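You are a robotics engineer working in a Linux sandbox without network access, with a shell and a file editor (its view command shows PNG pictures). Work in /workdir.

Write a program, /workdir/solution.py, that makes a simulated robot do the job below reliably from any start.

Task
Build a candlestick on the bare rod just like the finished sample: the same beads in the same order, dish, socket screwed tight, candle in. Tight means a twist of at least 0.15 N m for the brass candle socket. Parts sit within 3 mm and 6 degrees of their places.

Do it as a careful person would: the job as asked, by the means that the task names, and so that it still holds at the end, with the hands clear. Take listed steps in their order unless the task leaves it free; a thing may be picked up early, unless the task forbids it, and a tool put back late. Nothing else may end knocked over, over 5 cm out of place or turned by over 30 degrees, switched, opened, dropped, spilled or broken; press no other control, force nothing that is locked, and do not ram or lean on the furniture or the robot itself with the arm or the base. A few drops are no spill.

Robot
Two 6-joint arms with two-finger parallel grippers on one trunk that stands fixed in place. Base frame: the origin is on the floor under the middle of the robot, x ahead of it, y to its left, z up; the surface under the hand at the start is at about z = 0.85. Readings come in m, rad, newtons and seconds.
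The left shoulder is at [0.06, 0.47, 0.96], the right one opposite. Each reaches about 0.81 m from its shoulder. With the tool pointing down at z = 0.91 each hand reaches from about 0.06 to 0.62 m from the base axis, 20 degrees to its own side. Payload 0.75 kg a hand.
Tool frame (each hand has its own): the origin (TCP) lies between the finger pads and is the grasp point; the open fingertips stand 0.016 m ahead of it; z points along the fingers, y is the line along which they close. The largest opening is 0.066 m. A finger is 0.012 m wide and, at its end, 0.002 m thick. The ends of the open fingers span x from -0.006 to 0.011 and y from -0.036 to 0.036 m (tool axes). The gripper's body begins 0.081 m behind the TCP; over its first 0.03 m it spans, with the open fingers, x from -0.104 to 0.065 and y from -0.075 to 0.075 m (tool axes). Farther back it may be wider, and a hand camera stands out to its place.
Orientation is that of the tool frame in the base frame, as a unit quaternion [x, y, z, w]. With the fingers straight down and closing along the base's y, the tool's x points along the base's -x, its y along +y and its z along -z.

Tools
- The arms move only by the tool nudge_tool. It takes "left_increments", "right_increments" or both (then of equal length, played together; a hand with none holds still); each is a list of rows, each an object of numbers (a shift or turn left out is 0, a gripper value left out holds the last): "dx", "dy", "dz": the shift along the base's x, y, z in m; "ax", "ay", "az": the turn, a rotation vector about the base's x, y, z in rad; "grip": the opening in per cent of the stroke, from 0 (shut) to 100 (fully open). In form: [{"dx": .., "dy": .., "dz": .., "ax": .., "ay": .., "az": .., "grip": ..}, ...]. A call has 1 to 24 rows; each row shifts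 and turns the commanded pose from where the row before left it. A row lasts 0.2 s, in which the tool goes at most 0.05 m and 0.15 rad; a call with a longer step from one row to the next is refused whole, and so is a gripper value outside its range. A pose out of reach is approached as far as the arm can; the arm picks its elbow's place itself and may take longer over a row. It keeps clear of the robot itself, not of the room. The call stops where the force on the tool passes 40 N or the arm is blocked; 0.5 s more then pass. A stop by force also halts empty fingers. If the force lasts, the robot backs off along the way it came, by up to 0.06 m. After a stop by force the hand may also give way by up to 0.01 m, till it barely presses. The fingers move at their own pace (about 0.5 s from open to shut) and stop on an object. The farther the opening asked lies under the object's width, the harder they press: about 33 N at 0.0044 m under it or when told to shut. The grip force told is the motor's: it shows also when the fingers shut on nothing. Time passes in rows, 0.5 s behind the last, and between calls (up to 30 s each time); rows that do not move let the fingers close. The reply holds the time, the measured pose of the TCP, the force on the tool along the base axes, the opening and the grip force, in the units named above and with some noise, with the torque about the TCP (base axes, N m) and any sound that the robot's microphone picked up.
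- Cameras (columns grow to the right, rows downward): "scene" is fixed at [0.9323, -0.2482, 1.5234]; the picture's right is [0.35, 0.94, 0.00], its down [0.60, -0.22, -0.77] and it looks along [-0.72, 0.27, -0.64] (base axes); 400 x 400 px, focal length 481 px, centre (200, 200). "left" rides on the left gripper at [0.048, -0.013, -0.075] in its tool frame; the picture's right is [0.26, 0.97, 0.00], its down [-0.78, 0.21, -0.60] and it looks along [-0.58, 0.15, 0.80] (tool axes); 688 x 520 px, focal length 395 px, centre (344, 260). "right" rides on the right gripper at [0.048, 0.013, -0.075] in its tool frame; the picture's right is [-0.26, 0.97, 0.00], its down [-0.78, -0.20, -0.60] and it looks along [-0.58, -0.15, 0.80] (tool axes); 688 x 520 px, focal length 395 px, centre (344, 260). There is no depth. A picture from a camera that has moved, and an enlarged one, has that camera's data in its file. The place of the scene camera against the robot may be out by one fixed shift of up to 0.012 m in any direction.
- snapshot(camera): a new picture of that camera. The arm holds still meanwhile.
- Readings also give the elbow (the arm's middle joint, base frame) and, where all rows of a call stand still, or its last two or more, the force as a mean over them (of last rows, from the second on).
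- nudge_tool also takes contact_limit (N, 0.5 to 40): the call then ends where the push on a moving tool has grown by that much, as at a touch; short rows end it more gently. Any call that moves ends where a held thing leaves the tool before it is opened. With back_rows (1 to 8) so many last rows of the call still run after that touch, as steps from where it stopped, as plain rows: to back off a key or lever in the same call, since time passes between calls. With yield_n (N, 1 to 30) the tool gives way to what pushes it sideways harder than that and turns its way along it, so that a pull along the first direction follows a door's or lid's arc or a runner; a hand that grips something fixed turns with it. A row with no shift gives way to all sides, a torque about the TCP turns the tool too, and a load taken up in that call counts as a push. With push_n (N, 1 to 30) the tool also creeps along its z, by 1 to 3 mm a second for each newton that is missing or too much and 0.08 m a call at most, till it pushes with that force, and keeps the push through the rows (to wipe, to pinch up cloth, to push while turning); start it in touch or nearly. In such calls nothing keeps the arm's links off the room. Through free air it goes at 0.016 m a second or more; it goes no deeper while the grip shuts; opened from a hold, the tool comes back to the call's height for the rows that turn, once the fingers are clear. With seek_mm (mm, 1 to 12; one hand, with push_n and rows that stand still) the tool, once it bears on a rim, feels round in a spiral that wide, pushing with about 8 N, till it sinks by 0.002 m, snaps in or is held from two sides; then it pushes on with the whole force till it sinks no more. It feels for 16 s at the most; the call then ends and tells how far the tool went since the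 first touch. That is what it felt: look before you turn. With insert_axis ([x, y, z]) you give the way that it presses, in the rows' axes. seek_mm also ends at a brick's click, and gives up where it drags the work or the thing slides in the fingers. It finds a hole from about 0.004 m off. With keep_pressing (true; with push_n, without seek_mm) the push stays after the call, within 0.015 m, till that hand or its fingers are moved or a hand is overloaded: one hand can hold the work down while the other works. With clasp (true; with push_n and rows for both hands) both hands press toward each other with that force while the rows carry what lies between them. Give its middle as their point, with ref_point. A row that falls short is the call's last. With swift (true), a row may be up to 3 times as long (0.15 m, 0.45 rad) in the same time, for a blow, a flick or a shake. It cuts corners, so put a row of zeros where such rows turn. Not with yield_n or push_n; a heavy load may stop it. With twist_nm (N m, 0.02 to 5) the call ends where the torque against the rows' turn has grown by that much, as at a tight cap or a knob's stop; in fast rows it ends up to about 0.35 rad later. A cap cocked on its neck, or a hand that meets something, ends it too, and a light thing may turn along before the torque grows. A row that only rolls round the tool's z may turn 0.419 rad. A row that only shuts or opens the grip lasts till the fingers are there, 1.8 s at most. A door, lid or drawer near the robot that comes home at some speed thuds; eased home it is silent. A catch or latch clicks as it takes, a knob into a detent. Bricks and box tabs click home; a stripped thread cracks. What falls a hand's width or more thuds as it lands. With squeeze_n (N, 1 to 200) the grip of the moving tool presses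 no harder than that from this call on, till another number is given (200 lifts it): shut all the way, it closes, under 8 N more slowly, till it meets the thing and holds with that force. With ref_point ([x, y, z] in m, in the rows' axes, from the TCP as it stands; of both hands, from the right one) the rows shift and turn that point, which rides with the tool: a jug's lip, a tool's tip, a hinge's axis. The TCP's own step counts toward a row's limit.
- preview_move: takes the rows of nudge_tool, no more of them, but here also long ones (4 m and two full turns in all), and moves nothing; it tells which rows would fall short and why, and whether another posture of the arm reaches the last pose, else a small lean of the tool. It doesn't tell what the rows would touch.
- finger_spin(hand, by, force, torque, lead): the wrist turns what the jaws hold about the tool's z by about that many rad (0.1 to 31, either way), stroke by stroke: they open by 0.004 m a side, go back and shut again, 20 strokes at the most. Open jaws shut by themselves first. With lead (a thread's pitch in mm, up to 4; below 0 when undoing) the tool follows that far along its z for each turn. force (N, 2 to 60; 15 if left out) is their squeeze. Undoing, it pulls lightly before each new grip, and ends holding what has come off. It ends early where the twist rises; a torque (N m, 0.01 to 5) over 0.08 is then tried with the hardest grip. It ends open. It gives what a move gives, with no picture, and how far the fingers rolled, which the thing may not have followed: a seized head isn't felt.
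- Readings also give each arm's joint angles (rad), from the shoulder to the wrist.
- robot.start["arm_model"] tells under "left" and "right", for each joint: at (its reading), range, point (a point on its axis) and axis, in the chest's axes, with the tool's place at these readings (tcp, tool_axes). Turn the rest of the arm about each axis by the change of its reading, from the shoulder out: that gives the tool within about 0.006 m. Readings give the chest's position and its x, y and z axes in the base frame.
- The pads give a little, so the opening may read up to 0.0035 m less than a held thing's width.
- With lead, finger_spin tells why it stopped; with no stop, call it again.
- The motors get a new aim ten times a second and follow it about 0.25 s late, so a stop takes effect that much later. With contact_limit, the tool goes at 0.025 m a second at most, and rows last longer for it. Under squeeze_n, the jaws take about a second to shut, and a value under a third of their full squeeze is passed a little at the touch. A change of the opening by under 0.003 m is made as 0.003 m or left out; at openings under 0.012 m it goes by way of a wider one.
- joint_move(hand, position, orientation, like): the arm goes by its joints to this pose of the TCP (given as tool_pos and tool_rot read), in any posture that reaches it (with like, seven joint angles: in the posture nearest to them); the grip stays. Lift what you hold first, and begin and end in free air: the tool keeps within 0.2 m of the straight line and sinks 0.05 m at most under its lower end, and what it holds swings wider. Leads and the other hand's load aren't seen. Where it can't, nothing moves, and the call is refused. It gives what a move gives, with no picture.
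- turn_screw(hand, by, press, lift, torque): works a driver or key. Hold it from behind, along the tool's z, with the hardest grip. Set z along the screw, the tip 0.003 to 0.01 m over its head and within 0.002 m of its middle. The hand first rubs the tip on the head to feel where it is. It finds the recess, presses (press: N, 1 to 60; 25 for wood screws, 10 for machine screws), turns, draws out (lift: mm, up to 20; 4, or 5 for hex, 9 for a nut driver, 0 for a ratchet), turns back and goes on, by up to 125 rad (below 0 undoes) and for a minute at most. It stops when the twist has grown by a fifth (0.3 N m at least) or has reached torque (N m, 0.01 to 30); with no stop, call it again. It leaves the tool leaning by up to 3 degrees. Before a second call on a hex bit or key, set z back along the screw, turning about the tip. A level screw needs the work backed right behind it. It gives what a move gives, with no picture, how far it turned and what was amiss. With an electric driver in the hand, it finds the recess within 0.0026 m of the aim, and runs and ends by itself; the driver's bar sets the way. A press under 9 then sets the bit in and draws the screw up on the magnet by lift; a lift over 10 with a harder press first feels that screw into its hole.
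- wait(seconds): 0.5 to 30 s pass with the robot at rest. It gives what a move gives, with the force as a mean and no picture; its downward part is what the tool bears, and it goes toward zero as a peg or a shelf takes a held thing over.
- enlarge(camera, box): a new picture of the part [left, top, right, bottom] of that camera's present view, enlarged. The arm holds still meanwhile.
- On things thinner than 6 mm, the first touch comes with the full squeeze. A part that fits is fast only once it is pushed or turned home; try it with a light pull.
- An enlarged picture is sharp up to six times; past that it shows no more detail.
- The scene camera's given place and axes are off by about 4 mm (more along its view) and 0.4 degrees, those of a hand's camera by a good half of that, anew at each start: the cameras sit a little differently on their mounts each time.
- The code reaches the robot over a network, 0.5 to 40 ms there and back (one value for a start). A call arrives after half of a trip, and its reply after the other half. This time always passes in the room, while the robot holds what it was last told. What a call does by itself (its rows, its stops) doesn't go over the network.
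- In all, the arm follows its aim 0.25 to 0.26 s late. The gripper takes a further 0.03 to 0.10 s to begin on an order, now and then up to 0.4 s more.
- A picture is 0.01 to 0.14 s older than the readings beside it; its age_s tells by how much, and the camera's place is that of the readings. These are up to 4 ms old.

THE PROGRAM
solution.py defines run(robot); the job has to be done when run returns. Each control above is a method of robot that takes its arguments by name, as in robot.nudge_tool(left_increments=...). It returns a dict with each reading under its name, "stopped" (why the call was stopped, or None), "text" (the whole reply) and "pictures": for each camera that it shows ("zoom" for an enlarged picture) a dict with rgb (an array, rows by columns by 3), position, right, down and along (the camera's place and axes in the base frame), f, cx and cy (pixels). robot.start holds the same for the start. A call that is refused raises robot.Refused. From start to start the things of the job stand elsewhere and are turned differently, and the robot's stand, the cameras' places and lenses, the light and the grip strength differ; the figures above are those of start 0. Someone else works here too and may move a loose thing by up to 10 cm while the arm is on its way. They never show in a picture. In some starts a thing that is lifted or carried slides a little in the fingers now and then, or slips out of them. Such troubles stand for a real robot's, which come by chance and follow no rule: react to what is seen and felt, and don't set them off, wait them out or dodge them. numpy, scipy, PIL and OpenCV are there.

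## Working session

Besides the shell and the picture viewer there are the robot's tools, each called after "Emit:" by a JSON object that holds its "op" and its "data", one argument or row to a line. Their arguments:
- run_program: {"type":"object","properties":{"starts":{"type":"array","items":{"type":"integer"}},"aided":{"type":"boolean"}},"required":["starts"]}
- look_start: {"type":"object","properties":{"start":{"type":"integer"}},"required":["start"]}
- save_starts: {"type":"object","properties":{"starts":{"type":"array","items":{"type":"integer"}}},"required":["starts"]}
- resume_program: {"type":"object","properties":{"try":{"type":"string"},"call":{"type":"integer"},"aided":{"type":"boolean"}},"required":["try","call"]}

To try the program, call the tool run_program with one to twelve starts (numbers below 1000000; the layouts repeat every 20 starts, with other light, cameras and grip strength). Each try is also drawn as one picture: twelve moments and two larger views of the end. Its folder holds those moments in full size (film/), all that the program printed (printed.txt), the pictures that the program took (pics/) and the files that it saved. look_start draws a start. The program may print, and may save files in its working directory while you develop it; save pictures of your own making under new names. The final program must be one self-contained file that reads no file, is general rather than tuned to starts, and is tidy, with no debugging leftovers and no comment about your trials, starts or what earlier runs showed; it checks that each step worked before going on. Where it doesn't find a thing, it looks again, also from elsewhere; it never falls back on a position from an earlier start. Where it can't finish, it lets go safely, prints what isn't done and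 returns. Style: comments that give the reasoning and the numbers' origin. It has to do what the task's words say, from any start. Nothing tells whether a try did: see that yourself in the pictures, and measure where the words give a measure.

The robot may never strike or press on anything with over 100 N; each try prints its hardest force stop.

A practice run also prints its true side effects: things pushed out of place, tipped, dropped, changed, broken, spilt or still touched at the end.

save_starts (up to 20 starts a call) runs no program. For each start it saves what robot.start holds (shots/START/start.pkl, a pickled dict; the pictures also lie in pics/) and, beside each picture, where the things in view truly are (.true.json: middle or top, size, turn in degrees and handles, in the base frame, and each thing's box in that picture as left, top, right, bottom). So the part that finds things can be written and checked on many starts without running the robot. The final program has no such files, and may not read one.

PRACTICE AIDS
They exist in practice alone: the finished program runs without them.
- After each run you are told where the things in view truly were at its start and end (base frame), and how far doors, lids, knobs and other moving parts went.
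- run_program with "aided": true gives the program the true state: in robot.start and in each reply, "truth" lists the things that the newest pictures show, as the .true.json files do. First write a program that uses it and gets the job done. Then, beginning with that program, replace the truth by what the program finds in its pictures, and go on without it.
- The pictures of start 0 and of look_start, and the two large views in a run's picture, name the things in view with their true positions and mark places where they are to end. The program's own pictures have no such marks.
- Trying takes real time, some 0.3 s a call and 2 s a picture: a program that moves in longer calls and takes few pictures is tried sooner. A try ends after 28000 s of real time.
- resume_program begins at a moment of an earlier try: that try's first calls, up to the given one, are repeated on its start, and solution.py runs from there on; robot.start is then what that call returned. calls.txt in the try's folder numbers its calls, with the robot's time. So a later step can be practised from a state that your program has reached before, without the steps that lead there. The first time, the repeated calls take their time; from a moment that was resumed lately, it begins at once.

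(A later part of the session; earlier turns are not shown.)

```bash
cd /workdir; for s in 1 11 6; do echo == $s; sed -n '/^screw/,$p' runs/022_start$s/log.txt | grep -E "^  end|twist|bears|SETB|^screw" | sed -E 's/  twist.Fz.tilt//; s/Fz.*w 2/w 2/' | awk '/^  end/{print p, substr($0,6); p=""; next} /bears|SETB|screw/{print;next} {p=$0}' | cut -c1-175 | head -42; done
```

```text
== 1
screw left tilt 0.00 1.4 -1.4
 -3 3 4 2 -1 2 2 1 2 -1 | -4 -4 -4 -4 -2 -5 1 0 -1 2 | 0 0 0 0 0 0 0 0 0 0  [-1.6 -1.4 -2. ] Fz 2 T -0.01 w 48.9 [0.335, 0.067, 1.039] -90.0 0 44.0
 8 4 -2 1 8 4 1 3 2 4 | 20 20 12 10 8 9 4 5 4 6 | 0 0 0 0 0 0 0 0 0 0  [ -3.5  -0.8 -12.7] w 26.1 [0.334, 0.069, 1.038] -92.0 0 252.0
 3 -5 1 5 1 -1 3 2 -2 5 | 10 11 9 7 8 7 17 6 7 10 | 0 0 0 0 0 0 0 0 0 0  [-2.1 -2.1 -9.8] w 26.1 [0.334, 0.069, 1.038] -93.0 0 93.0
 9 7 2 1 -0 0 -3 4 5 4 | 7 8 10 6 6 6 6 6 16 14 | 0 0 0 0 0 0 0 0 0 0  [-2.4 -2.6 -9.5] w 26.1 [0.336, 0.069, 1.037] -93.0 0 294.0
 1 -1 4 -2 -0 1 -1 -1 1 5 | 11 10 11 10 8 14 18 8 9 15 | 0 0 0 0 0 0 0 0 0 0  [ -2.2  -3.  -12.5] w 26.1 [0.337, 0.07, 1.037] -93.0 0 130.0
 -4 -2 -1 2 8 6 5 -1 -0 -3 | 12 12 12 20 18 17 15 14 12 16 | 0 0 0 0 0 0 0 0 0 0  [ -2.8  -2.2 -10.6] w 26.1 [0.338, 0.07, 1.036] -91.0 0 327.0
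 -1 1 -4 -0 -2 -2 -1 -3 -1 7 | 13 12 11 18 9 10 10 8 19 18 | 0 0 0 0 0 0 0 0 0 0  [ -2.8  -2.1 -13.7] w 26.1 [0.338, 0.071, 1.036] -91.0 0 165.0
SETBACK screw the fingers missed the socket 584
screw left tilt 0.00 1.4 -1.4
 1 0 4 6 1 -1 1 4 0 4 | -3 3 -3 -2 1 -4 -2 -3 -3 0 | 0 0 0 0 0 0 0 0 0 0  [ 0.6  1.3 13.5] Fz 0 T 0.04 w 48.0 [0.332, 0.066, 1.036] 67.0 0 176.0
 5 5 0 -2 5 10 2 -2 1 7 | 7 8 7 12 16 18 17 8 5 8 | 0 0 0 0 0 0 0 0 0 0  [ -0.8   2.1 -12.6] w 26.1 [0.333, 0.069, 1.036] 62.0 0 24.0
 1 3 1 1 2 2 3 6 2 2 | 9 9 10 10 8 9 10 10 16 7 | 0 0 0 0 0 0 0 0 0 0  [ -3.1  -3.  -10.5] w 26.1 [0.333, 0.069, 1.035] 62.0 0 226.0
 -2 3 1 1 1 0 -2 1 -4 -2 | 11 12 10 12 10 12 10 10 9 9 | 0 0 0 1 1 1 1 1 1 1  [-3.9 -0.8 -9.9] w 26.1 [0.332, 0.07, 1.036] 59.0 1 66.0
 2 1 1 -2 1 -4 3 -5 1 1 | 13 12 8 8 8 8 7 9 9 8 | 0 0 0 0 0 0 0 0 0 0  [ -1.8  -1.2 -11. ] w 26.1 [0.333, 0.07, 1.034] 59.0 0 265.0
 1 2 -3 -2 1 3 8 5 4 4 | 13 10 11 11 18 9 7 10 9 10 | 0 0 0 0 0 0 0 0 0 0  [ -2.7  -0.2 -11.7] w 26.1 [0.334, 0.071, 1.034] 58.0 0 104.0
 2 3 2 0 3 -2 -0 -4 -8 -0 | 16 14 12 10 4 10 10 6 9 8 | 0 0 0 0 0 0 0 0 0 0  [-4.  -0.8 -9.6] w 26.1 [0.329, 0.073, 1.033] 154.0 0 302.0
 -0 -4 -0 4 -2 1 9 6 -0 5 | 14 10 10 10 12 11 9 8 16 8 | 0 0 0 0 0 0 0 1 2 2  [ -3.7  -4.2 -10.1] w 26.7 [0.329, 0.071, 1.034] -48.0 2 144.0
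  bears 0.106 [ -2.1  -0.9 -10.4] w 26.1 [0.327, 0.073, 1.033] -50.0 0 33.0
  bears 0.153 [ -2.1   1.1 -10.3] w 26.1 [0.328, 0.075, 1.033] -53.0 0 8.0
  bears 0.126 [ -2.1   1.4 -10.2] w 26.1 [0.328, 0.075, 1.033] -54.0 0 358.0
 3 3 6 5 10 7 11 7 15 13 | 16 17 10 18 21 20 9 5 9 7 | 0 0 0 0 0 0 0 0 0 0  [ -2.1   1.4 -10.2] w 26.1 [0.328, 0.075, 1.033] -54.0 0 358.0
  bears 0.146 [-0.7 -0.3 -9.7] w 26.1 [0.334, 0.075, 1.033] -36.0 0 350.0
  bears 0.182 [-0.7 -0.4 -9.8] w 26.1 [0.334, 0.075, 1.033] -36.0 0 339.0
  bears 0.168 [ -3.2   0.2 -10. ] w 26.1 [0.331, 0.076, 1.033] -39.0 0 330.0
  bears 0.189 [ -3.6  -0.  -10.1] w 26.1 [0.331, 0.076, 1.032] -40.0 0 320.0
 15 18 17 19 | 13 12 12 9 | 0 0 0 0  [ -3.6  -0.  -10.1] w 26.1 [0.331, 0.076, 1.032] -40.0 0 320.0
SETBACK screw the socket doesn't get tight 793
screw left tilt 0.00 1.4 -1.4
SETBACK screw the socket isn't where it was 802
== 11
screw left tilt 0.00 1.4 -1.4
 1 3 2 1 2 2 4 1 -1 0 | -4 -4 -4 -3 1 0 -0 -1 -2 2 | 0 0 0 0 0 0 0 0 0 0  [ 1.  -0.8 -3.6] Fz 2 T 0.00 w 48.1 [0.334, 0.072, 1.039] -91.0 0 322.0
 1 6 0 4 1 3 0 5 2 6 | 17 22 16 16 15 19 20 17 22 14 | 0 0 0 0 0 0 0 0 0 0  [-1.6 -1.4 -9.1] w 26.0 [0.334, 0.072, 1.038] -91.0 0 162.0
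 -0 1 1 -2 2 -1 2 -2 -1 2 | 13 12 14 12 17 19 19 12 14 11 | 0 0 0 0 0 0 0 0 0 0  [-0.7 -0.9 -3.8] w 26.5 [0.334, 0.073, 1.038] -91.0 0 2.0
 4 -1 1 -0 -1 -0 -4 0 1 -0 | 13 16 12 12 12 12 18 18 20 14 | 0 0 0 0 0 0 0 0 0 0  [-0.5 -1.3 -5.7] w 26.8 [0.334, 0.072, 1.037] -91.0 0 202.0
 3 -1 6 5 1 -0 -3 -1 -1 4 | 12 14 14 13 12 18 13 11 12 11 | 0 0 0 0 0 0 0 0 0 0  [-2.2 -1.7 -3.8] w 26.8 [0.334, 0.073, 1.037] -91.0 0 40.0
 1 -1 -3 3 1 -0 1 2 3 0 | 13 15 14 12 14 13 14 20 16 12 | 0 0 0 0 0 0 0 0 0 0  [-2.1 -1.6 -0.9] w 26.5 [0.333, 0.073, 1.036] -91.0 0 239.0
 -0 -5 -1 -2 1 1 1 0 0 3 | 18 16 13 15 15 16 16 12 17 12 | 0 0 0 0 0 0 0 0 0 0  [-1.3 -1.4 -5.7] w 26.8 [0.333, 0.074, 1.036] -91.0 0 83.0
 -0 -3 2 2 3 4 -1 -1 0 2 | 14 16 17 13 13 15 13 12 11 13 | 0 0 0 0 0 0 0 0 0 0  [-1.3 -1.6 -1.2] w 26.8 [0.333, 0.074, 1.036] -92.0 0 281.0
 1 -1 -3 3 2 0 -2 2 2 1 | 15 17 16 14 17 17 15 13 16 22 | 0 0 0 0 0 0 0 0 0 0  [-1.  -1.6 -1.9] w 26.5 [0.333, 0.074, 1.035] -92.0 0 122.0
 -1 -1 -1 -0 -2 0 -2 -0 -2 2 | 16 11 15 11 12 11 16 12 15 18 | 0 0 0 0 0 0 0 0 0 0  [-1.3 -1.5 -4.8] w 26.8 [0.333, 0.074, 1.035] -92.0 0 325.0
 0 1 3 1 -1 2 1 1 -2 -2 | 18 15 14 15 14 17 14 14 14 14 | 0 0 0 0 0 0 0 0 0 0  [-0.7 -1.2 -1.2] w 26.8 [0.333, 0.074, 1.034] -92.0 0 165.0
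 0 0 3 -0 3 1 3 2 5 4 | 18 16 14 13 14 15 16 16 19 21 | 0 0 0 0 0 0 0 0 1 1  [ 0.1 -1.9 -3.4] w 26.5 [0.335, 0.074, 1.034] -93.0 1 6.0
 2 -1 2 2 0 -3 -0 -0 -3 4 | 17 14 18 15 13 18 13 15 15 20 | 0 0 0 0 0 0 0 0 0 0  [-2.3 -2.6 -2.5] w 26.8 [0.334, 0.076, 1.033] -93.0 0 206.0
 -0 2 0 -1 2 0 3 1 2 2 | 14 16 13 13 13 14 13 14 15 14 | 0 0 0 0 0 0 0 0 0 0  [-1.1 -1.1 -3.9] w 26.8 [0.334, 0.076, 1.033] -93.0 0 45.0
  bears 0.104 [ 0.4 -0.7 -3.2] w 26.8 [0.333, 0.077, 1.033] -93.0 0 356.0
  bears 0.151 [ 0.2 -0.9 -3.6] w 26.8 [0.333, 0.077, 1.033] -93.0 0 346.0
  bears 0.139 [ 0.1 -1.1 -4.3] w 26.8 [0.333, 0.077, 1.033] -93.0 0 337.0
  bears 0.189 [-0.1 -0.8 -6.6] w 26.8 [0.333, 0.077, 1.033] -93.0 0 332.0
  bears 0.166 [-0.2 -0.5 -9.3] w 26.0 [0.334, 0.077, 1.033] -93.0 0 300.0
  bears 0.160 [-0.1 -0.2 -9.3] w 26.0 [0.334, 0.077, 1.033] -93.0 0 290.0
  bears 0.225 [ 0.3 -0.1 -9.4] w 26.0 [0.334, 0.077, 1.033] -93.0 0 281.0
  bears 0.245 [ 0.5  0.1 -9.4] w 26.0 [0.334, 0.077, 1.033] -94.0 0 277.0
 4 5 10 15 14 19 10 9 17 16 22 25 | 21 13 14 14 15 11 8 8 9 9 8 7 | 0 0 0 0 0 0 0 0 0 0 0 0  [ 0.5  0.1 -9.4] w 26.0 [0.334, 0.077, 1.033] -94.0 0 277.0
== 6
screw left tilt 0.60 1.3 -1.3
 9 8 5 -1 3 7 5 9 7 | 4 3 3 1 -1 -4 -4 -3 -4 | 0 0 0 0 0 0 0 0 0  [ 0.3 -1.2  0.3] Fz -4 T 0.07 w 48.1 [0.445, 0.08, 1.038] -90.0 0 58.0
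 1 0 1 8 -1 0 1 -5 4 | 17 16 15 17 16 16 15 15 15 | 2 2 2 2 2 2 2 2 1  [ -7.2  -5.3 -15.2] w 22.9 [0.443, 0.084, 1.039] -91.0 1 274.0
 1 -2 -0 3 5 1 2 3 2 | 14 13 13 12 13 13 13 14 15 | 2 2 2 2 1 1 1 1 1  [-4.9 -3.5 -5.7] w 23.3 [0.438, 0.089, 1.039] -97.0 1 170.0
 2 4 5 -1 -3 2 3 -1 4 | 20 18 18 16 17 16 16 16 16 | 1 1 1 1 2 2 2 1 1  [ -4.7  -3.9 -13.9] w 23.2 [0.437, 0.09, 1.038] -98.0 1 24.0
 -1 2 -1 1 -0 -6 4 2 1 | 16 16 16 16 15 16 14 14 15 | 1 1 1 1 1 1 1 0 0  [ -1.2   2.2 -13. ] w 25.9 [0.434, 0.087, 1.037] -98.0 0 238.0
 -2 0 3 -2 -3 1 1 5 6 | 18 18 17 18 17 17 16 16 16 | 2 3 3 3 4 4 3 3 3  [ -7.1  -0.5 -11.5] w 23.2 [0.432, 0.087, 1.039] -106.0 3 107.0
 4 1 -2 1 -1 -1 -3 -2 -1 | 15 15 15 17 16 16 17 16 16 | 2 3 2 3 2 2 1 1 1  [ -4.9  -2.6 -10.3] w 25.1 [0.437, 0.085, 1.037] -84.0 1 321.0
 -3 0 4 3 4 1 -2 -2 -0 | 17 18 18 16 14 16 16 16 14 | 2 1 2 1 2 2 2 2 2  [ -3.9  -1.7 -10.9] w 23.5 [0.437, 0.089, 1.037] -87.0 2 177.0
 -2 -8 -1 -3 -3 0 -0 -0 -5 | 18 17 17 18 17 18 16 16 16 | 1 2 2 2 2 2 2 2 1  [-5.3 -3.1 -9.5] w 25.0 [0.433, 0.085, 1.036] -90.0 1 25.0
  bears 0.131 [ -0.5   6.4 -12.8] w 23.8 [0.435, 0.092, 1.035] -152.0 0 348.0
  bears 0.169 [ -1.3   6.4 -12.6] w 23.8 [0.435, 0.092, 1.035] -153.0 0 338.0
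  bears 0.230 [  1.2   8.3 -12.8] w 23.6 [0.439, 0.094, 1.035] -158.0 0 332.0
  bears 0.259 [  6.6  10.8 -12.8] w 23.6 [0.446, 0.097, 1.035] -166.0 0 329.0
 1 9 6 -1 9 13 17 23 26 | 18 17 16 16 16 16 16 18 17 | 2 1 1 2 0 0 0 0 0  [  6.6  10.8 -12.8] w 23.6 [0.446, 0.097, 1.035] -166.0 0 329.0
SETBACK screw the socket doesn't get tight 581
screw left tilt 0.45 1.2 -1.2
 6 6 3 -2 4 0 2 4 | 3 3 2 2 -3 -1 -3 -4 | 0 0 0 0 0 0 0 0  [ 0.  -2.3  0.9] Fz -4 T 0.04 w 47.8 [0.447, 0.098, 1.035] -159.0 0 329.0
 7 4 4 6 1 3 6 2 | 18 18 18 17 15 17 16 15 | 1 1 1 2 1 1 1 0  [-3.7 -4.2 -4.1] w 26.0 [0.445, 0.097, 1.035] -161.0 0 197.0
 -2 1 4 3 -0 4 -1 -1 | 17 17 16 15 15 15 16 14 | 0 1 1 1 0 1 0 0  [-2.4 -1.3 -6.3] w 26.6 [0.444, 0.097, 1.035] -162.0 0 61.0
 2 -0 1 3 1 2 3 0 | 17 17 18 18 17 16 15 14 | 1 1 1 1 1 1 1 0  [-2.2 -0.5 -9.3] w 26.2 [0.443, 0.097, 1.034] -163.0 0 283.0
 1 1 -1 0 -2 1 2 1 | 17 17 17 17 15 16 16 15 | 1 1 1 2 1 1 1 0  [-4.1 -3.2 -2.9] w 26.2 [0.441, 0.098, 1.034] -166.0 0 145.0
 -0 4 -1 1 3 2 -2 4 | 18 18 18 17 16 17 17 16 | 1 1 1 1 1 1 0 0  [-3.4 -3.4 -3.4] w 26.3 [0.439, 0.096, 1.033] -169.0 0 10.0
 1 1 -0 3 -3 4 -4 0 | 16 17 17 16 16 16 16 16 | 1 1 1 1 1 1 1 0  [-2.8 -0.2 -4.5] w 26.6 [0.437, 0.098, 1.033] -170.0 0 231.0
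  bears 0.437 [ -3.   -1.4 -10. ] w 26.0 [0.434, 0.098, 1.033] -177.0 0 150.0
  bears 0.314 [ -2.5   2.1 -10.2] w 25.6 [0.434, 0.102, 1.033] 175.0 0 150.0
 -0 2 1 2 1 44 31 | 17 18 17 14 16 14 14 | 0 1 1 1 0 0 0  [ -2.5   2.1 -10.2] w 25.6 [0.434, 0.102, 1.033] 175.0 0 150.0
```

```bash
cd /workdir; ls; ls src dev; wc -l src/*; cat src/p6_job.py
```

```text
__pycache__
dev
pics
runs
shots
solution.py
src
start0
dev:
a1.py
a2.py
a3.py
a4.py
a5.py
a6.py
a7.py
base.py
c1.py
c10.py
c2.py
c3.py
c4.py
c5.py
c6.py
c7.py
c8.py
c9.py
cal008.pkl
ck.py
col.py
d1.py
d2.py
d3.py
d4.py
d5.py
dv.py
e1.py
e10.py
e11.py
e12.py
e13.py
e14.py
e15.py
e2.py
e3.py
e4.py
e5.py
e6.py
e7.py
e8.py
e9.py
fake.py
fits.pkl
j1.py
j2.py
j3.py
j4.py
j5.py
j6.py
j7.py
k1.py
kin.py
l1.py
last.py
log.py
lst.py
lst.txt
m.png
m10.png
m17.png
m3.png
m5.png
mk.sh
mont.py
obs008.pkl
p1.py
rec.py
s1.py
s2.py
s3.py
sc0.png
sc1.png
show.sh
sum.sh

src:
p1_parts.py
p2_vision.py
p3_arm.py
p4_plan.py
p5_room.py
p6_job.py
  123 src/p1_parts.py
  279 src/p2_vision.py
  362 src/p3_arm.py
  134 src/p4_plan.py
  420 src/p5_room.py
  589 src/p6_job.py
 1907 total


# ----------------------------------------------------------------------------------------
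# The job.
# ----------------------------------------------------------------------------------------

# Out of the fixed camera's way, with the fingertips higher than the sample.
PARK = {"left": np.array([0.21, 0.36, 1.14, -0.4, 0]), "right": np.array([0.23, -0.38, 1.14, 0.4, 0])}
FINGER_FRONT = 0.0093           # the fingertips reach this far along the tool's x
SWINGS = np.arange(-1.35, 1.36, 0.15)       # yaws that are tried, against the arm's own heading
TILTS = (0.6, 0.45, 0.3, 0.7, 0.8)          # the first suits best; more tilt reaches farther
TIGHT = 0.15                    # N m, as the task asks
SCREW_PRESS = 8                 # N: keeps the foot flat on the table, and from turning along
BODY = 0.081                    # the gripper's body begins this far behind the TCP


def hold_offset(shape, tilt):
    """Where the TCP lies from an upright part's middle: ahead and up.

    The fingers meet a round part on an upright line, and cover most of it when their lowest
    corner lies on that line. They keep 1.8 mm over the table.
    """
    x = FINGER_FRONT * np.clip(tilt / 0.5, 0, 1)
    lowest = TIP * np.cos(tilt) + FINGER_FRONT * np.maximum(np.sin(tilt), 0)
    return x * np.cos(tilt) - TIP * np.sin(tilt), lowest + max(0.0018, shape.grip - 0.007) - shape.height / 2


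def holding(shape, centre, yaw, tilt):
    """The poses in which the hand holds an upright part whose middle is at `centre`."""
    yaw, tilt = np.broadcast_arrays(yaw, tilt)
    ahead, up = hold_offset(shape, tilt)
    return np.stack([centre[0] + ahead * np.cos(yaw), centre[1] + ahead * np.sin(yaw), centre[2] + up, yaw, tilt], -1)


def moved(poses, back=0.0, up=0.0, away=0.0):
    """Poses drawn back along the fingers, lifted, and drawn away on the level."""
    poses = np.array(poses, float)
    yaw, tilt = poses[..., 3], poses[..., 4]
    level = away + back * np.sin(tilt)
    poses[..., :3] += np.stack([-level * np.cos(yaw), -level * np.sin(yaw), up + back * np.cos(tilt)], -1)
    return poses


def place_and_axes(pose):
    return pose[:3], tool_axes(pose[3], pose[4])


def hover_gap(shape, tilt):
    """The gap under a held part at which both cameras see the rod's tip 8 mm clear of it."""
    ahead, up = hold_offset(shape, tilt)
    x, _, z = CAMERA_PLACE["left"]
    behind, above = x * np.cos(tilt) - z * np.sin(tilt) - ahead, up - x * np.sin(tilt) - z * np.cos(tilt)
    r, height = shape.profile.T
    hidden = np.max((above - height) * behind / (behind - r)) - above - shape.height / 2
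    return 0.008 + max(hidden, np.max(0.85 * r - height) - shape.height / 2)    # the fixed camera looks down at 40 degrees


def at_socket(centre, yaw, tilt):
    """The poses for screwing: no table is in the way, so tilted fingers can reach up to 5 mm deeper."""
    return moved(holding(SHAPES["socket"], centre, yaw, tilt), away=-0.001 - 0.004 * min(tilt / 0.6, 1))


def jaw_width(shape):
    """The opening in which a part has 10 mm on each side, as far as the hand opens."""
    return min(OPEN, 2 * shape.radius + 0.02)


def holds(arm, shape):
    """Whether the opening suits the part; it may read 3.5 mm less than the part's width."""
    return -0.005 < arm.width - 2 * shape.radius < 0.002


class Gauge:
    """Tells from the wrist's readings how hard the socket resists.

    A reading is good to 0.03 N m, and holds the joints' friction, which is the same at the
    same place of each stroke. Past its seat the socket resists by 0.05 N m more every 0.1 rad.
    """

    def __init__(self):
        self.idle = []          # place in the stroke and reading, while nothing resists
        self.bearing = []       # the twists since it began to resist

    def read(self, place, reading, dry):
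        twist = 0 if dry else reading - np.mean([idle for at, idle in self.idle if abs(at - place) <= 2])
        if twist > 0.1:
            self.bearing.append(twist)
        else:
            self.bearing = []
            self.idle.append((place, reading))
        return twist if not dry else reading  #DEV

    def finished(self):
        """Well over the twist asked for, or so far on that the foot must be turning along."""
        return len(self.bearing) >= 6 or sum(self.bearing[-2:]) > 2 * (TIGHT + 0.08)

    def tight(self):
        return sum(sorted(self.bearing)[-2:]) > 2 * (TIGHT + 0.04)


class Job:
    def __init__(self, robot):
        self.robot, self.room = robot, Room(robot)
        self.arms = self.room.arms
        self.parked = []

    # --- getting about

    def way_to(self, arm, goal):
        """Over the rod if possible, since the candlestick may be moved while the hand is on its way."""
        below = TIP + 0.01 if arm.load is None else 0.008 + np.max(-(arm.load.points() @ arm.R.T)[:, 2])
        for floor in (ROD_TOP + below, TABLE + 0.09):
            way = find_way(arm, arm.pose(), goal, cloud_of(arm), self.room.obstacles(), floor)
            if way is not None:
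                return way
            log("   no way over", floor)  #DEV
        raise Setback("there is no free way")

    def go(self, arm, goal):
        for other in self.arms:
            if other is not arm:
                self.park(other)
        way = self.way_to(arm, goal)
        self.parked = [other for other in self.parked if other is not arm]
        travel(arm, way)

    def park(self, arm):
        if arm not in self.parked:
            travel(arm, self.way_to(arm, PARK[arm.name]))
            self.parked.append(arm)

    def clear_view(self):
        """Nothing is known yet, so the hands rise over everything before they draw back."""
        for arm in self.arms:
            here = arm.pose()
            travel(arm, [here, np.r_[here[:2], 1.15, here[3:]], PARK[arm.name]])
        self.parked = list(self.arms)

    def free_poses(self, arm, z, swing, tilt):
        """Poses at a height with room all round; `swing` is the hand's yaw against the arm's."""
        places = grid(np.arange(0.16, 0.5, 0.02), np.arange(-0.44, 0.45, 0.02), [z])
        poses = np.c_[places, arm.heading(places) + swing, np.full(len(places), tilt)]
        poses = poses[reach_margin(arm, poses) > 0.015]
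        return poses[clearance(arm, poses, hand_points(OPEN), self.room.obstacles()) > 0.035]

    def learn_errors(self, arm):
        """Looks at the beads from poses that differ in every joint, to find the arm's errors."""
        been = []
        for z, swing, tilt in ((1.08, 0, 0), (1.06, -0.7, 0.3), (0.98, -0.5, 0.6), (1.06, 0.1, 0.6),
                               (0.99, 0.7, 0.3), (0.98, 0.3, 0)):
            poses = self.free_poses(arm, z, swing, tilt)
            seen, distance = arm.would_see(poses, np.array([t.centre for t in self.room.things.values() if t.kind in BEADS]))
            merit = np.sqrt(np.sum(seen * np.minimum(1, 0.2 / distance), axis=1))
            for pose in been:
                merit -= 0.5 * np.exp(-np.sum((poses - pose)[:, :2] ** 2, axis=1) / 0.1 ** 2)
            been.append(poses[np.argmax(merit)])
            self.go(arm, been[-1])
            arm.rest()
            fits = self.room.observe(arm.look(), BEADS)
            log("cal", arm.name, been[-1] * 1e3, len(fits), "miss", np.median(MISS.get(arm.name, 0)).round(2), arm.errors[:6] * 1e3)  #DEV
        arm.calibrated = self.room.scene.calibrated = True

    def read_order(self, foot):
        """The beads on a candlestick, read from the side by the nearer hand."""
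        points = np.array([np.r_[foot.centre[:2], z] for z in np.linspace(FOOT_TOP, STACK_TOP, 8)])
        arm = min(self.arms, key=lambda arm: flat(arm.shoulder - foot.centre))
        for swing in (0, 0.4, -0.4):
            poses = np.vstack([self.free_poses(arm, z, swing, 0.65) for z in (0.98, 1.01)])
            seen, distance = arm.would_see(poses, points)
            self.go(arm, poses[np.argmax(seen.sum(axis=1) - 10 * np.abs(distance.mean(axis=1) - 0.22))])
            order = read_beads(arm.look(), foot.centre)
            log("order", order)  #DEV
            if order:
                return order
        return None

    # --- choosing arm and posture

    def best_yaw(self, arm, stages, cloud, others, least_reach):
        """Of poses in stages (each for all SWINGS), the yaw with the most room; its merit comes first."""
        reach = np.min([reach_margin(arm, stage) for stage in stages], axis=0)
        gap = np.min([clearance(arm, stage, cloud, others) for stage in stages], axis=0)
        merit = np.minimum(gap / 0.015, 1) + 0.5 * np.minimum(reach / 0.03, 1) - 0.2 * np.abs(SWINGS)
        merit[(gap < 0.003) | (reach < least_reach)] = -np.inf
        return merit.max(), stages[0][np.argmax(merit), 3]

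    def at_table(self, arm, thing, tilt):
        """The merit and the yaw with which an arm can take a thing, or set it down."""
        poses = holding(thing.shape, thing.centre, arm.heading(thing.centre) + SWINGS, tilt)
        stages = [moved(poses, back=back) for back in (0, 0.015, 0.03, 0.05)] + [moved(poses, up=0.04)]
        return self.best_yaw(arm, stages, hand_points(jaw_width(thing.shape)), self.room.obstacles(without=thing), 0.006)

    def at_rod(self, arm, kind, tilt):
        """The merit and the yaw with which an arm can put a part on the candlestick."""
        room, shape = self.room, SHAPES[kind]
        poses = holding(shape, room.top() + shape.height / 2 * UP, arm.heading(room.top()) + SWINGS, tilt)
        low = moved(poses, up=-self.depth_for(kind, tilt))
        stages = [moved(poses, up=hover_gap(shape, tilt) + 0.005), low, moved(low, away=0.05)]
        return self.best_yaw(arm, stages, hand_points(jaw_width(shape)), room.obstacles(without=room.foot), 0.01)

    def depth_for(self, kind, tilt):
        """How far below the top the hand takes a part: to its seat, or till the rod nears the palm."""
        shape = SHAPES[kind]
        seat = self.room.top()[2] - self.room.seat(kind)[2] + shape.height / 2
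        return min(seat, (BODY - 0.012) / np.cos(tilt) + hold_offset(shape, tilt)[1] + shape.height / 2)

    def best_carry(self, thing, at_goal):
        """The merit, arm, tilt and first yaw of the best way to take a thing to a goal."""
        ways = []
        for arm, tilt in itertools.product(self.arms, TILTS):
            merit, yaw = self.at_table(arm, thing, tilt)
            if merit > -np.inf:
                merit += at_goal(arm, tilt) - abs(tilt - TILTS[0])
            ways.append((merit, arm, tilt, yaw))
        return max(ways, key=lambda way: way[0])

    def free_places(self, kind):
        """Where a part could be put down: between the places at which things have stood."""
        shape = SHAPES[kind]
        places = grid(np.arange(0.2, 0.6, 0.025), np.arange(-0.4, 0.4, 0.025), [TABLE + shape.height / 2])
        places = places[[cv2.pointPolygonTest(self.room.ground, tuple(place[:2]), True) > 0.005 for place in places]]
        others = self.room.obstacles(without=self.room.things.get(kind))
        return [Thing(kind, place) for place in places[gap_to(places[:, None], others) > shape.radius + 0.025]]

    def relay(self, kind):
        """Puts a part where an arm that reaches the candlestick can take it."""
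        thing = self.room.things.pop(kind)
        at_rod = {(arm, tilt): self.at_rod(arm, kind, tilt)[0] for arm in self.arms for tilt in TILTS}
        places = sorted(self.free_places(kind), key=lambda place: abs(place.centre[1]) + 0.5 * place.centre[0])
        options = []
        for place in places[:12]:
            first = self.best_carry(thing, lambda arm, tilt: self.at_table(arm, place, tilt)[0])
            options.append((first[0] + self.best_carry(place, lambda *way: at_rod[way])[0], place, first))
        self.room.things[kind] = thing
        merit, place, (_, arm, tilt, yaw) = max(options, key=lambda option: option[0], default=(-np.inf, None, [0] * 4))
        if merit == -np.inf:
            raise GiveUp("no hand can bring the %s to the rod" % kind)
        log("relay", kind, place.centre * 1e3)  #DEV
        self.pick_up(arm, kind, yaw, tilt)
        self.set_down(arm, place, tilt)

    # --- picking up and setting down

    def reach_to(self, arm, pose, near):
        """Moves straight to a pose, and makes sure that nothing has held the hand back."""
        arm.straight(*place_and_axes(pose), step=0.008)
        arm.settle(*place_and_axes(pose), near=near, height=near)
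        if np.linalg.norm(arm.p - pose[:3]) > near + 0.003:
            raise Setback("something is in the hand's way")

    def pick_up(self, arm, kind, yaw, tilt):
        thing, shape = self.room.things[kind], SHAPES[kind]
        self.go(arm, moved(holding(shape, thing.centre, yaw, tilt), back=0.05))
        arm.rest()
        fits = self.room.observe(arm.look(), LOOSE)
        log("pick", kind, arm.name, "yaw %.2f tilt %.2f" % (yaw, tilt), thing.centre * 1e3, kind in fits and (fits[kind].centre - thing.centre) * 1e3, len(fits), "miss", np.median(MISS[arm.name]).round(2))  #DEV
        if kind not in fits or self.room.things[kind] is not thing:
            if kind not in fits:
                del self.room.things[kind]
            raise Setback("it isn't where it was")
        if not self.room.check():
            raise Setback("things have been moved")
        arm.grip(jaw_width(shape))
        goal = holding(shape, thing.centre, yaw, tilt)
        for back, near in ((0.03, 0.002), (0.006, 0.0015), (0, 0.001)):
            self.reach_to(arm, moved(goal, back=back), near)
        arm.grip(0, squeeze_n=15)
        arm.rest()
        log("   width %.1f" % (arm.width * 1e3), "of %.1f" % (shape.radius * 2e3), (arm.p - goal[:3]) * 1e3)  #DEV
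        if not holds(arm, shape):
            raise Setback("the fingers missed it")
        centre = arm.R.T @ (thing.centre - arm.p)
        arm.load = Thing(kind, centre * [1, 0, 1], arm.R.T @ UP)
        del self.room.things[kind]
        arm.straight(arm.p + 0.04 * UP, step=0.01)

    def set_down(self, arm, place, tilt):
        shape = place.shape
        merit, yaw = self.at_table(arm, place, tilt)
        self.go(arm, moved(holding(shape, place.centre, yaw, tilt), up=0.04))
< truncated lines 381-391 >
...=0.01)

    # --- putting on the rod

    def fit_load(self, arm, view, shift=0.006, lean=0.12):
        """The held part's pose in a view. The fingers hide none of it from their own camera."""
        if view.camera is arm:
            view.free[:] = 1
        return fit_part(view, arm.load.kind, arm.p + arm.R @ arm.load.centre, arm.R @ arm.load.axis, shift, lean, shift)

    def see_load(self, arm):
        """Measures how the part sits in the fingers; returns the view and the fit."""
        arm.rest()
        if not holds(arm, arm.load.shape):
            raise Setback("it has slipped out")
        view = arm.look()
        fit = self.fit_load(arm, view)
        if fit.support < 0.7:       # it may have slid or swung farther
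            fit = max(fit, self.fit_load(arm, view, 0.015, 0.4), key=lambda fit: fit.support)
        log("   load sup %.2f" % fit.support, (arm.R.T @ (fit.centre - arm.p) - arm.load.centre) * 1e3, "lean %.3f" % angle(arm.R.T @ fit.axis, arm.load.axis))  #DEV
        if fit.support < 0.5:
            raise Setback("it can't be made out in the fingers")
        arm.load.centre, arm.load.axis = arm.R.T @ (fit.centre - arm.p), arm.R.T @ fit.axis
        return view, fit

    def aim(self, arm):
        """Measures the held part against the candlestick's top, and returns where that is for this arm.

        Each camera sees both, so its own errors drop out; one supplies the depth that the other lacks.
        """
        room, load = self.room, arm.load
        view, part = self.see_load(arm)
        view.block(arm.p + load.points() @ arm.R.T, 3)
        pairs = [(part, room.fit_top(view, room.top()))]
        top = pairs[0][1].centre if pairs[0][1].support > 0.55 else room.top()
        view = room.hide_arms(room.scene.look_at(column(*top[:2], 0.03, part.centre[2] + 0.03, FOOT_TOP)))
        part = self.fit_load(arm, view, 0.002, 0.03)
        view.block(arm.p + load.points() @ arm.R.T, 3)
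        pairs.append((part, room.fit_top(view, top)))
        for a, b in pairs: log("   part sup %.2f seen %.2f" % (a.support, a.seen), "top sup %.2f seen %.2f" % (b.support, b.seen), (b.centre - room.top()) * 1e3, np.sqrt(np.diag(b.doubt))[:3] * 1e3, "d", (a.centre - b.centre) * 1e3)  #DEV
        held = pairs[0][0].centre
        pairs = [(a, b) for a, b in pairs if min(a.support, b.support) > 0.55 and b.seen > 0.25]
        if not pairs:
            raise Setback("the candlestick isn't where it was")
        # Where it was last seen counts too, as good to 2 mm: the candle hides the socket from the hand.
        top = held - fuse([a.centre - b.centre for a, b in pairs] + [held - room.top()],
                          [(a.doubt + b.doubt)[:3, :3] for a, b in pairs] + [0.002 ** 2 * np.eye(3)])
        log("   top", (top - room.top()) * 1e3)  #DEV
        room.foot.centre[:2] = top[:2]
        return top

    def carrying(self, arm, centre):
        """The tool's pose at which its load is upright with its middle at `centre`."""
        R = turn(np.cross(arm.R @ arm.load.axis, UP)) @ arm.R
        return centre - R @ arm.load.centre, R

    def carry(self, arm, centre, near=None):
        """Brings the load's middle straight to a place; returns how far it stays above."""
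        p, R = self.carrying(arm, centre)
        arm.straight(p, R, step=0.004)
        if near:
            arm.settle(p, R, near=near, height=near)
        if not holds(arm, arm.load.shape):
            raise Setback("it has slipped out")
        return arm.p[2] - p[2]

    def enter(self, arm, touching, depth):
        """Lowers the load from just over the place at which it touches; tells whether it goes in.

        The joints stick and slip by a millimetre or two. A part that comes down beside its
        hole rests there lightly, and drops in as it is slid toward the middle.
        """
        for gap in (0.016, 0.007):
            self.carry(arm, touching + gap * UP)
        p, R = self.carrying(arm, touching)
        miss = arm.line_up(p, R)
        log("   lined up %.2f" % (miss * 1e3), (arm.p - p) * 1e3)  #DEV
        for step in range(6):
            if step % 2:
                arm.adjust((p - arm.p) * [1, 1, 0], np.zeros(3), upright=0.1, shoulder=False)
            else:
                arm.sink(np.clip(arm.p[2] - p[2], 0, 0.02) + (0.005 if step == 0 else 0.003))
            log("   enter", step, (arm.p - p) * 1e3)  #DEV
            if arm.p[2] < p[2] - depth:
                return True
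        return False

    def mount(self, arm, tilt):
        """Puts the load on the rod, or into the socket, and lets go."""
        room, shape, kind = self.room, arm.load.shape, arm.load.kind
        half, gap = shape.height / 2 * UP, hover_gap(shape, tilt) * UP
        self.go(arm, holding(shape, room.top() + half + gap + 0.005 * UP, self.at_rod(arm, kind, tilt)[1], tilt))
        for _ in range(4):
            self.carry(arm, room.top() + half + gap, near=0.003)
            top = self.aim(arm)
            if self.enter(arm, top + half, 0.0025 if kind == "socket" else 0.003):
                break
        else:
            raise Setback("it doesn't go on")
        last = self.depth_for(kind, tilt) - 0.002
        if kind == "socket":
            self.start_thread(arm, tilt)
        else:
            for depth in np.linspace(0.005, last, int((last - 0.005) / 0.018) + 2)[1:]:
                lag = self.carry(arm, top + half - depth * UP)
                log("   depth %.0f lag %.1f" % (depth * 1e3, lag * 1e3), arm.force)  #DEV
        if kind == "candle":
            arm.sink(0.004)
            log("   candle", (arm.p + arm.R @ arm.load.centre - half - top) * 1e3, arm.force)  #DEV
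            arm.press(6)
            log("   candle", (arm.p + arm.R @ arm.load.centre - half - top) * 1e3, arm.force)  #DEV
            arm.press(0)
        self.let_go(arm, away=0.05)

    # --- screwing

    def swing_range(self, arm, centre, tilt):
        """How far to either side of the arm's own heading the hand can go round the socket."""
        ends, cloud = [], hand_points(jaw_width(SHAPES["socket"]))
        for side in (1, -1):
            swings = side * np.arange(0, 1.45, 0.1)
            poses = at_socket(centre, arm.heading(centre) + swings, tilt)
            free = (reach_margin(arm, poses) > 0.015) & (clearance(arm, poses, cloud, self.room.obstacles(self.room.foot)) > 0.02)
            ends.append(swings[max(np.cumprod(free).sum() - 1, 0)])
        return ends

    def go_round(self, arm, centre, tilt, swing):
        """Takes the open hand round the socket's axis."""
        turned = wrap(arm.heading(centre) + swing - arm.pose()[3])
        poses = at_socket(centre, arm.pose()[3] + np.linspace(0, turned, int(abs(turned) / 0.14) + 2)[1:], tilt)
        arm.through(poses[:, :3], tool_axes(poses[:, 3], poses[:, 4]))

    def stroke(self, arm, centre, angle):
        """The joint angles, 0.1 rad apart, that turn the hand clockwise about an upright axis.

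        They are played as they are. Steering by the readings would fight the thread, and
        tip or lift the candlestick.
        """
        R = about(2, -0.1 * np.arange(round(angle / 0.1) + 1))
        return np.unwrap(arm.read_joints(centre + R @ (arm.p - centre), R @ arm.R), axis=0)

    def start_thread(self, arm, tilt):
        """A first part of a turn, so that the socket is caught before it is let go."""
        centre = arm.p + arm.R @ arm.load.centre
        angle = wrap(arm.pose()[3] - arm.heading(centre)) - self.swing_range(arm, centre, tilt)[1]
        plan = self.stroke(arm, centre, max(angle, 0.1))
        arm.press(3)
        arm.follow(plan[1:] - plan[0], 0.003)
        arm.press(0)

    def see_socket(self, arm, guess):
        arm.rest()
        view = arm.look()
        fit = max((fit_part(view, "socket", guess, UP, (off, off, off / 2), 0.006, 1.5 * off) for off in (0.003, 0.008)),
                  key=lambda fit: fit.support)
        log("  socket sup %.2f seen %.2f" % (fit.support, fit.seen), (fit.centre - guess) * 1e3, fit.centre * 1e3)  #DEV
        if fit.support < 0.5:
            raise Setback("the socket isn't where it was")
        self.room.foot.centre[:2] = fit.centre[:2]
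        return fit.centre

    def screw(self):
        """Runs the socket down stroke by stroke, till it resists with more than the twist asked for."""
        shape, centre = SHAPES["socket"], self.room.seat("socket")
        postures = [(arm, tilt, self.swing_range(arm, centre, tilt)) for arm in self.arms for tilt in np.arange(0, 0.8, 0.15)]
        arm, tilt, (first, last) = max(postures, key=lambda posture: np.ptp(posture[2]) - 1.5 * posture[1])
        log("screw", arm.name, "tilt %.2f" % tilt, "%.1f %.1f" % (first, last))  #DEV
        if first - last < 0.4:
            raise GiveUp("no hand can turn the socket")
        retreat = {"away": 0.04} if tilt > 0.4 else {"back": 0.04}
        self.go(arm, moved(at_socket(centre, arm.heading(centre), tilt), **retreat))
        arm.grip(jaw_width(shape))
        centre = self.see_socket(arm, centre)
        self.reach_to(arm, at_socket(centre, arm.heading(centre), tilt), 0.002)

        gauge = Gauge()
        for stroke in range(int(55 / (first - last))):      # six turns are 38 rad; the rest is for slip
            self.go_round(arm, centre, tilt, first)
            if stroke:                  # the first stroke, with open fingers, shows the joints' own friction
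                centre = self.see_socket(arm, centre)
                arm.settle(*place_and_axes(at_socket(centre, arm.heading(centre) + first, tilt)), near=0.001, height=0.0015)
                arm.grip(0, squeeze_n=200)
                if not holds(arm, shape):
                    raise Setback("the fingers missed the socket")
                arm.press(SCREW_PRESS)
            plan, at, in_hand = self.stroke(arm, centre, first - last), 0, arm.R.T @ (centre - arm.p)
            row = []  #DEV
            while at < len(plan) - 1 and not gauge.finished():
                to = min(at + (2 if gauge.bearing else 3), len(plan) - 1)
                arm.follow(plan[at + 1:to + 1] - plan[at], 0.003)
                at = to
                row.append((gauge.read(at, arm.twist, dry=not stroke) * 100, arm.force[2], self.robot.truth.get("foot", {}).get("tilt", -1)))  #DEV
                if gauge.bearing: self.st("  bears %.3f" % gauge.bearing[-1], arm, centre, tilt)  #DEV
            log("  twist/Fz/tilt", " | ".join(" ".join("%.0f" % x for x in c) for c in zip(*row)))  #DEV
            self.st("  end", arm, centre, tilt)  #DEV
            if stroke:
                centre = np.r_[(arm.p + arm.R @ in_hand)[:2], centre[2]]
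                arm.press(0)
                arm.grip(jaw_width(shape))
            if gauge.finished():
                break
        centre = self.see_socket(arm, centre)
        arm.straight(*place_and_axes(moved(arm.pose(), **retreat)), step=0.01)
        if not gauge.tight() or centre[2] - shape.height / 2 > SOCKET_HOME + 0.002:
            raise Setback("the socket doesn't get tight")

    # --- the steps, and what to do when one fails

    def look_for(self, kind):
        """Finds a part anew: as things stand, then with the arms out of the way."""
        if self.room.find_part(self.room.overview(), kind):
            return
        for arm in self.arms:
            self.park(arm)
        if not self.room.find_part(self.room.overview(), kind):
            raise GiveUp("the %s can't be found" % kind)

    def fetch(self, kind):
        """Takes a part from the table; returns the arm that holds it, and its tilt."""
        if kind not in self.room.things:
            self.look_for(kind)
        for _ in range(2):
            merit, arm, tilt, yaw = self.best_carry(self.room.things[kind], lambda arm, tilt: self.at_rod(arm, kind, tilt)[0])
            if merit > -np.inf:
                self.pick_up(arm, kind, yaw, tilt)
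                return arm, tilt
            self.relay(kind)
        raise Setback("it is out of reach")

    def back_off(self):
        """Gets the hands clear from wherever a setback has left them."""
        for arm in self.arms:
            if arm in self.parked:
                continue
            arm.rest()
            if arm.push:
                arm.press(0)
            at_rod = flat(arm.p - self.room.foot.centre) < 0.035
            if arm.load and holds(arm, arm.load.shape):
                lowest = np.min((arm.p + arm.load.points() @ arm.R.T)[:, 2])
                lift = (self.room.top()[2] if at_rod else TABLE + 0.02) + 0.015 - lowest
                if lift > 0:
                    arm.straight(arm.p + lift * UP, step=0.005)
                continue
            arm.load = None
            arm.grip(min(OPEN, arm.width + 0.02) if arm.width > 0.005 else 0.04)
            if at_rod or arm.p[2] < TABLE + 0.05:
                arm.straight(*place_and_axes(moved(arm.pose(), **{"away" if at_rod else "back": 0.05})), step=0.01)

    def is_seated(self, kind):
        """Asks the hand that is at work, and the fixed camera if that one doesn't see it there."""
        for arm in self.arms:
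            if arm not in self.parked:
                arm.rest()
                if self.room.shows_seated(arm.look(), kind):
                    return True
        return bool(self.room.shows_seated(self.room.close_up(kind, self.room.seat(kind)), kind))

    def put_on(self, kind):
        """Brings a part to its place, however often it is moved or slips on the way."""
        for _ in range(8):
            try:
                self.room.check()
                if not any(arm.load for arm in self.arms):
                    arm, tilt = self.fetch(kind)
                self.mount(arm, tilt)
            except Setback as setback:
                log("SETBACK", kind, setback, self.robot.n)  #DEV
                self.back_off()
            if kind not in self.room.things and not any(arm.load for arm in self.arms) and self.is_seated(kind):
                log("DONE", kind, self.robot.n, self.robot.clock)  #DEV
                self.room.built.append(kind)
                return
        raise GiveUp("the %s won't go on" % kind)

    def persist(self, step, *arguments):
        for attempt in range(3):
            try:
                return step(*arguments)
            except Setback as setback:
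                log("SETBACK", step.__name__, setback, self.robot.n)  #DEV
                if attempt == 2:
                    raise GiveUp(str(setback))
                self.back_off()
                self.room.check()

    def build(self):
        self.clear_view()
        self.room.survey()
        for arm in self.arms[::-1]:
            self.persist(self.learn_errors, arm)
        self.room.survey()
        order = self.persist(self.read_order, self.room.sample)
        for kind in order + ["dish", "socket"]:
            self.put_on(kind)
        self.persist(self.screw)
        self.put_on("candle")
        for arm in self.arms:
            self.persist(self.park, arm)
```

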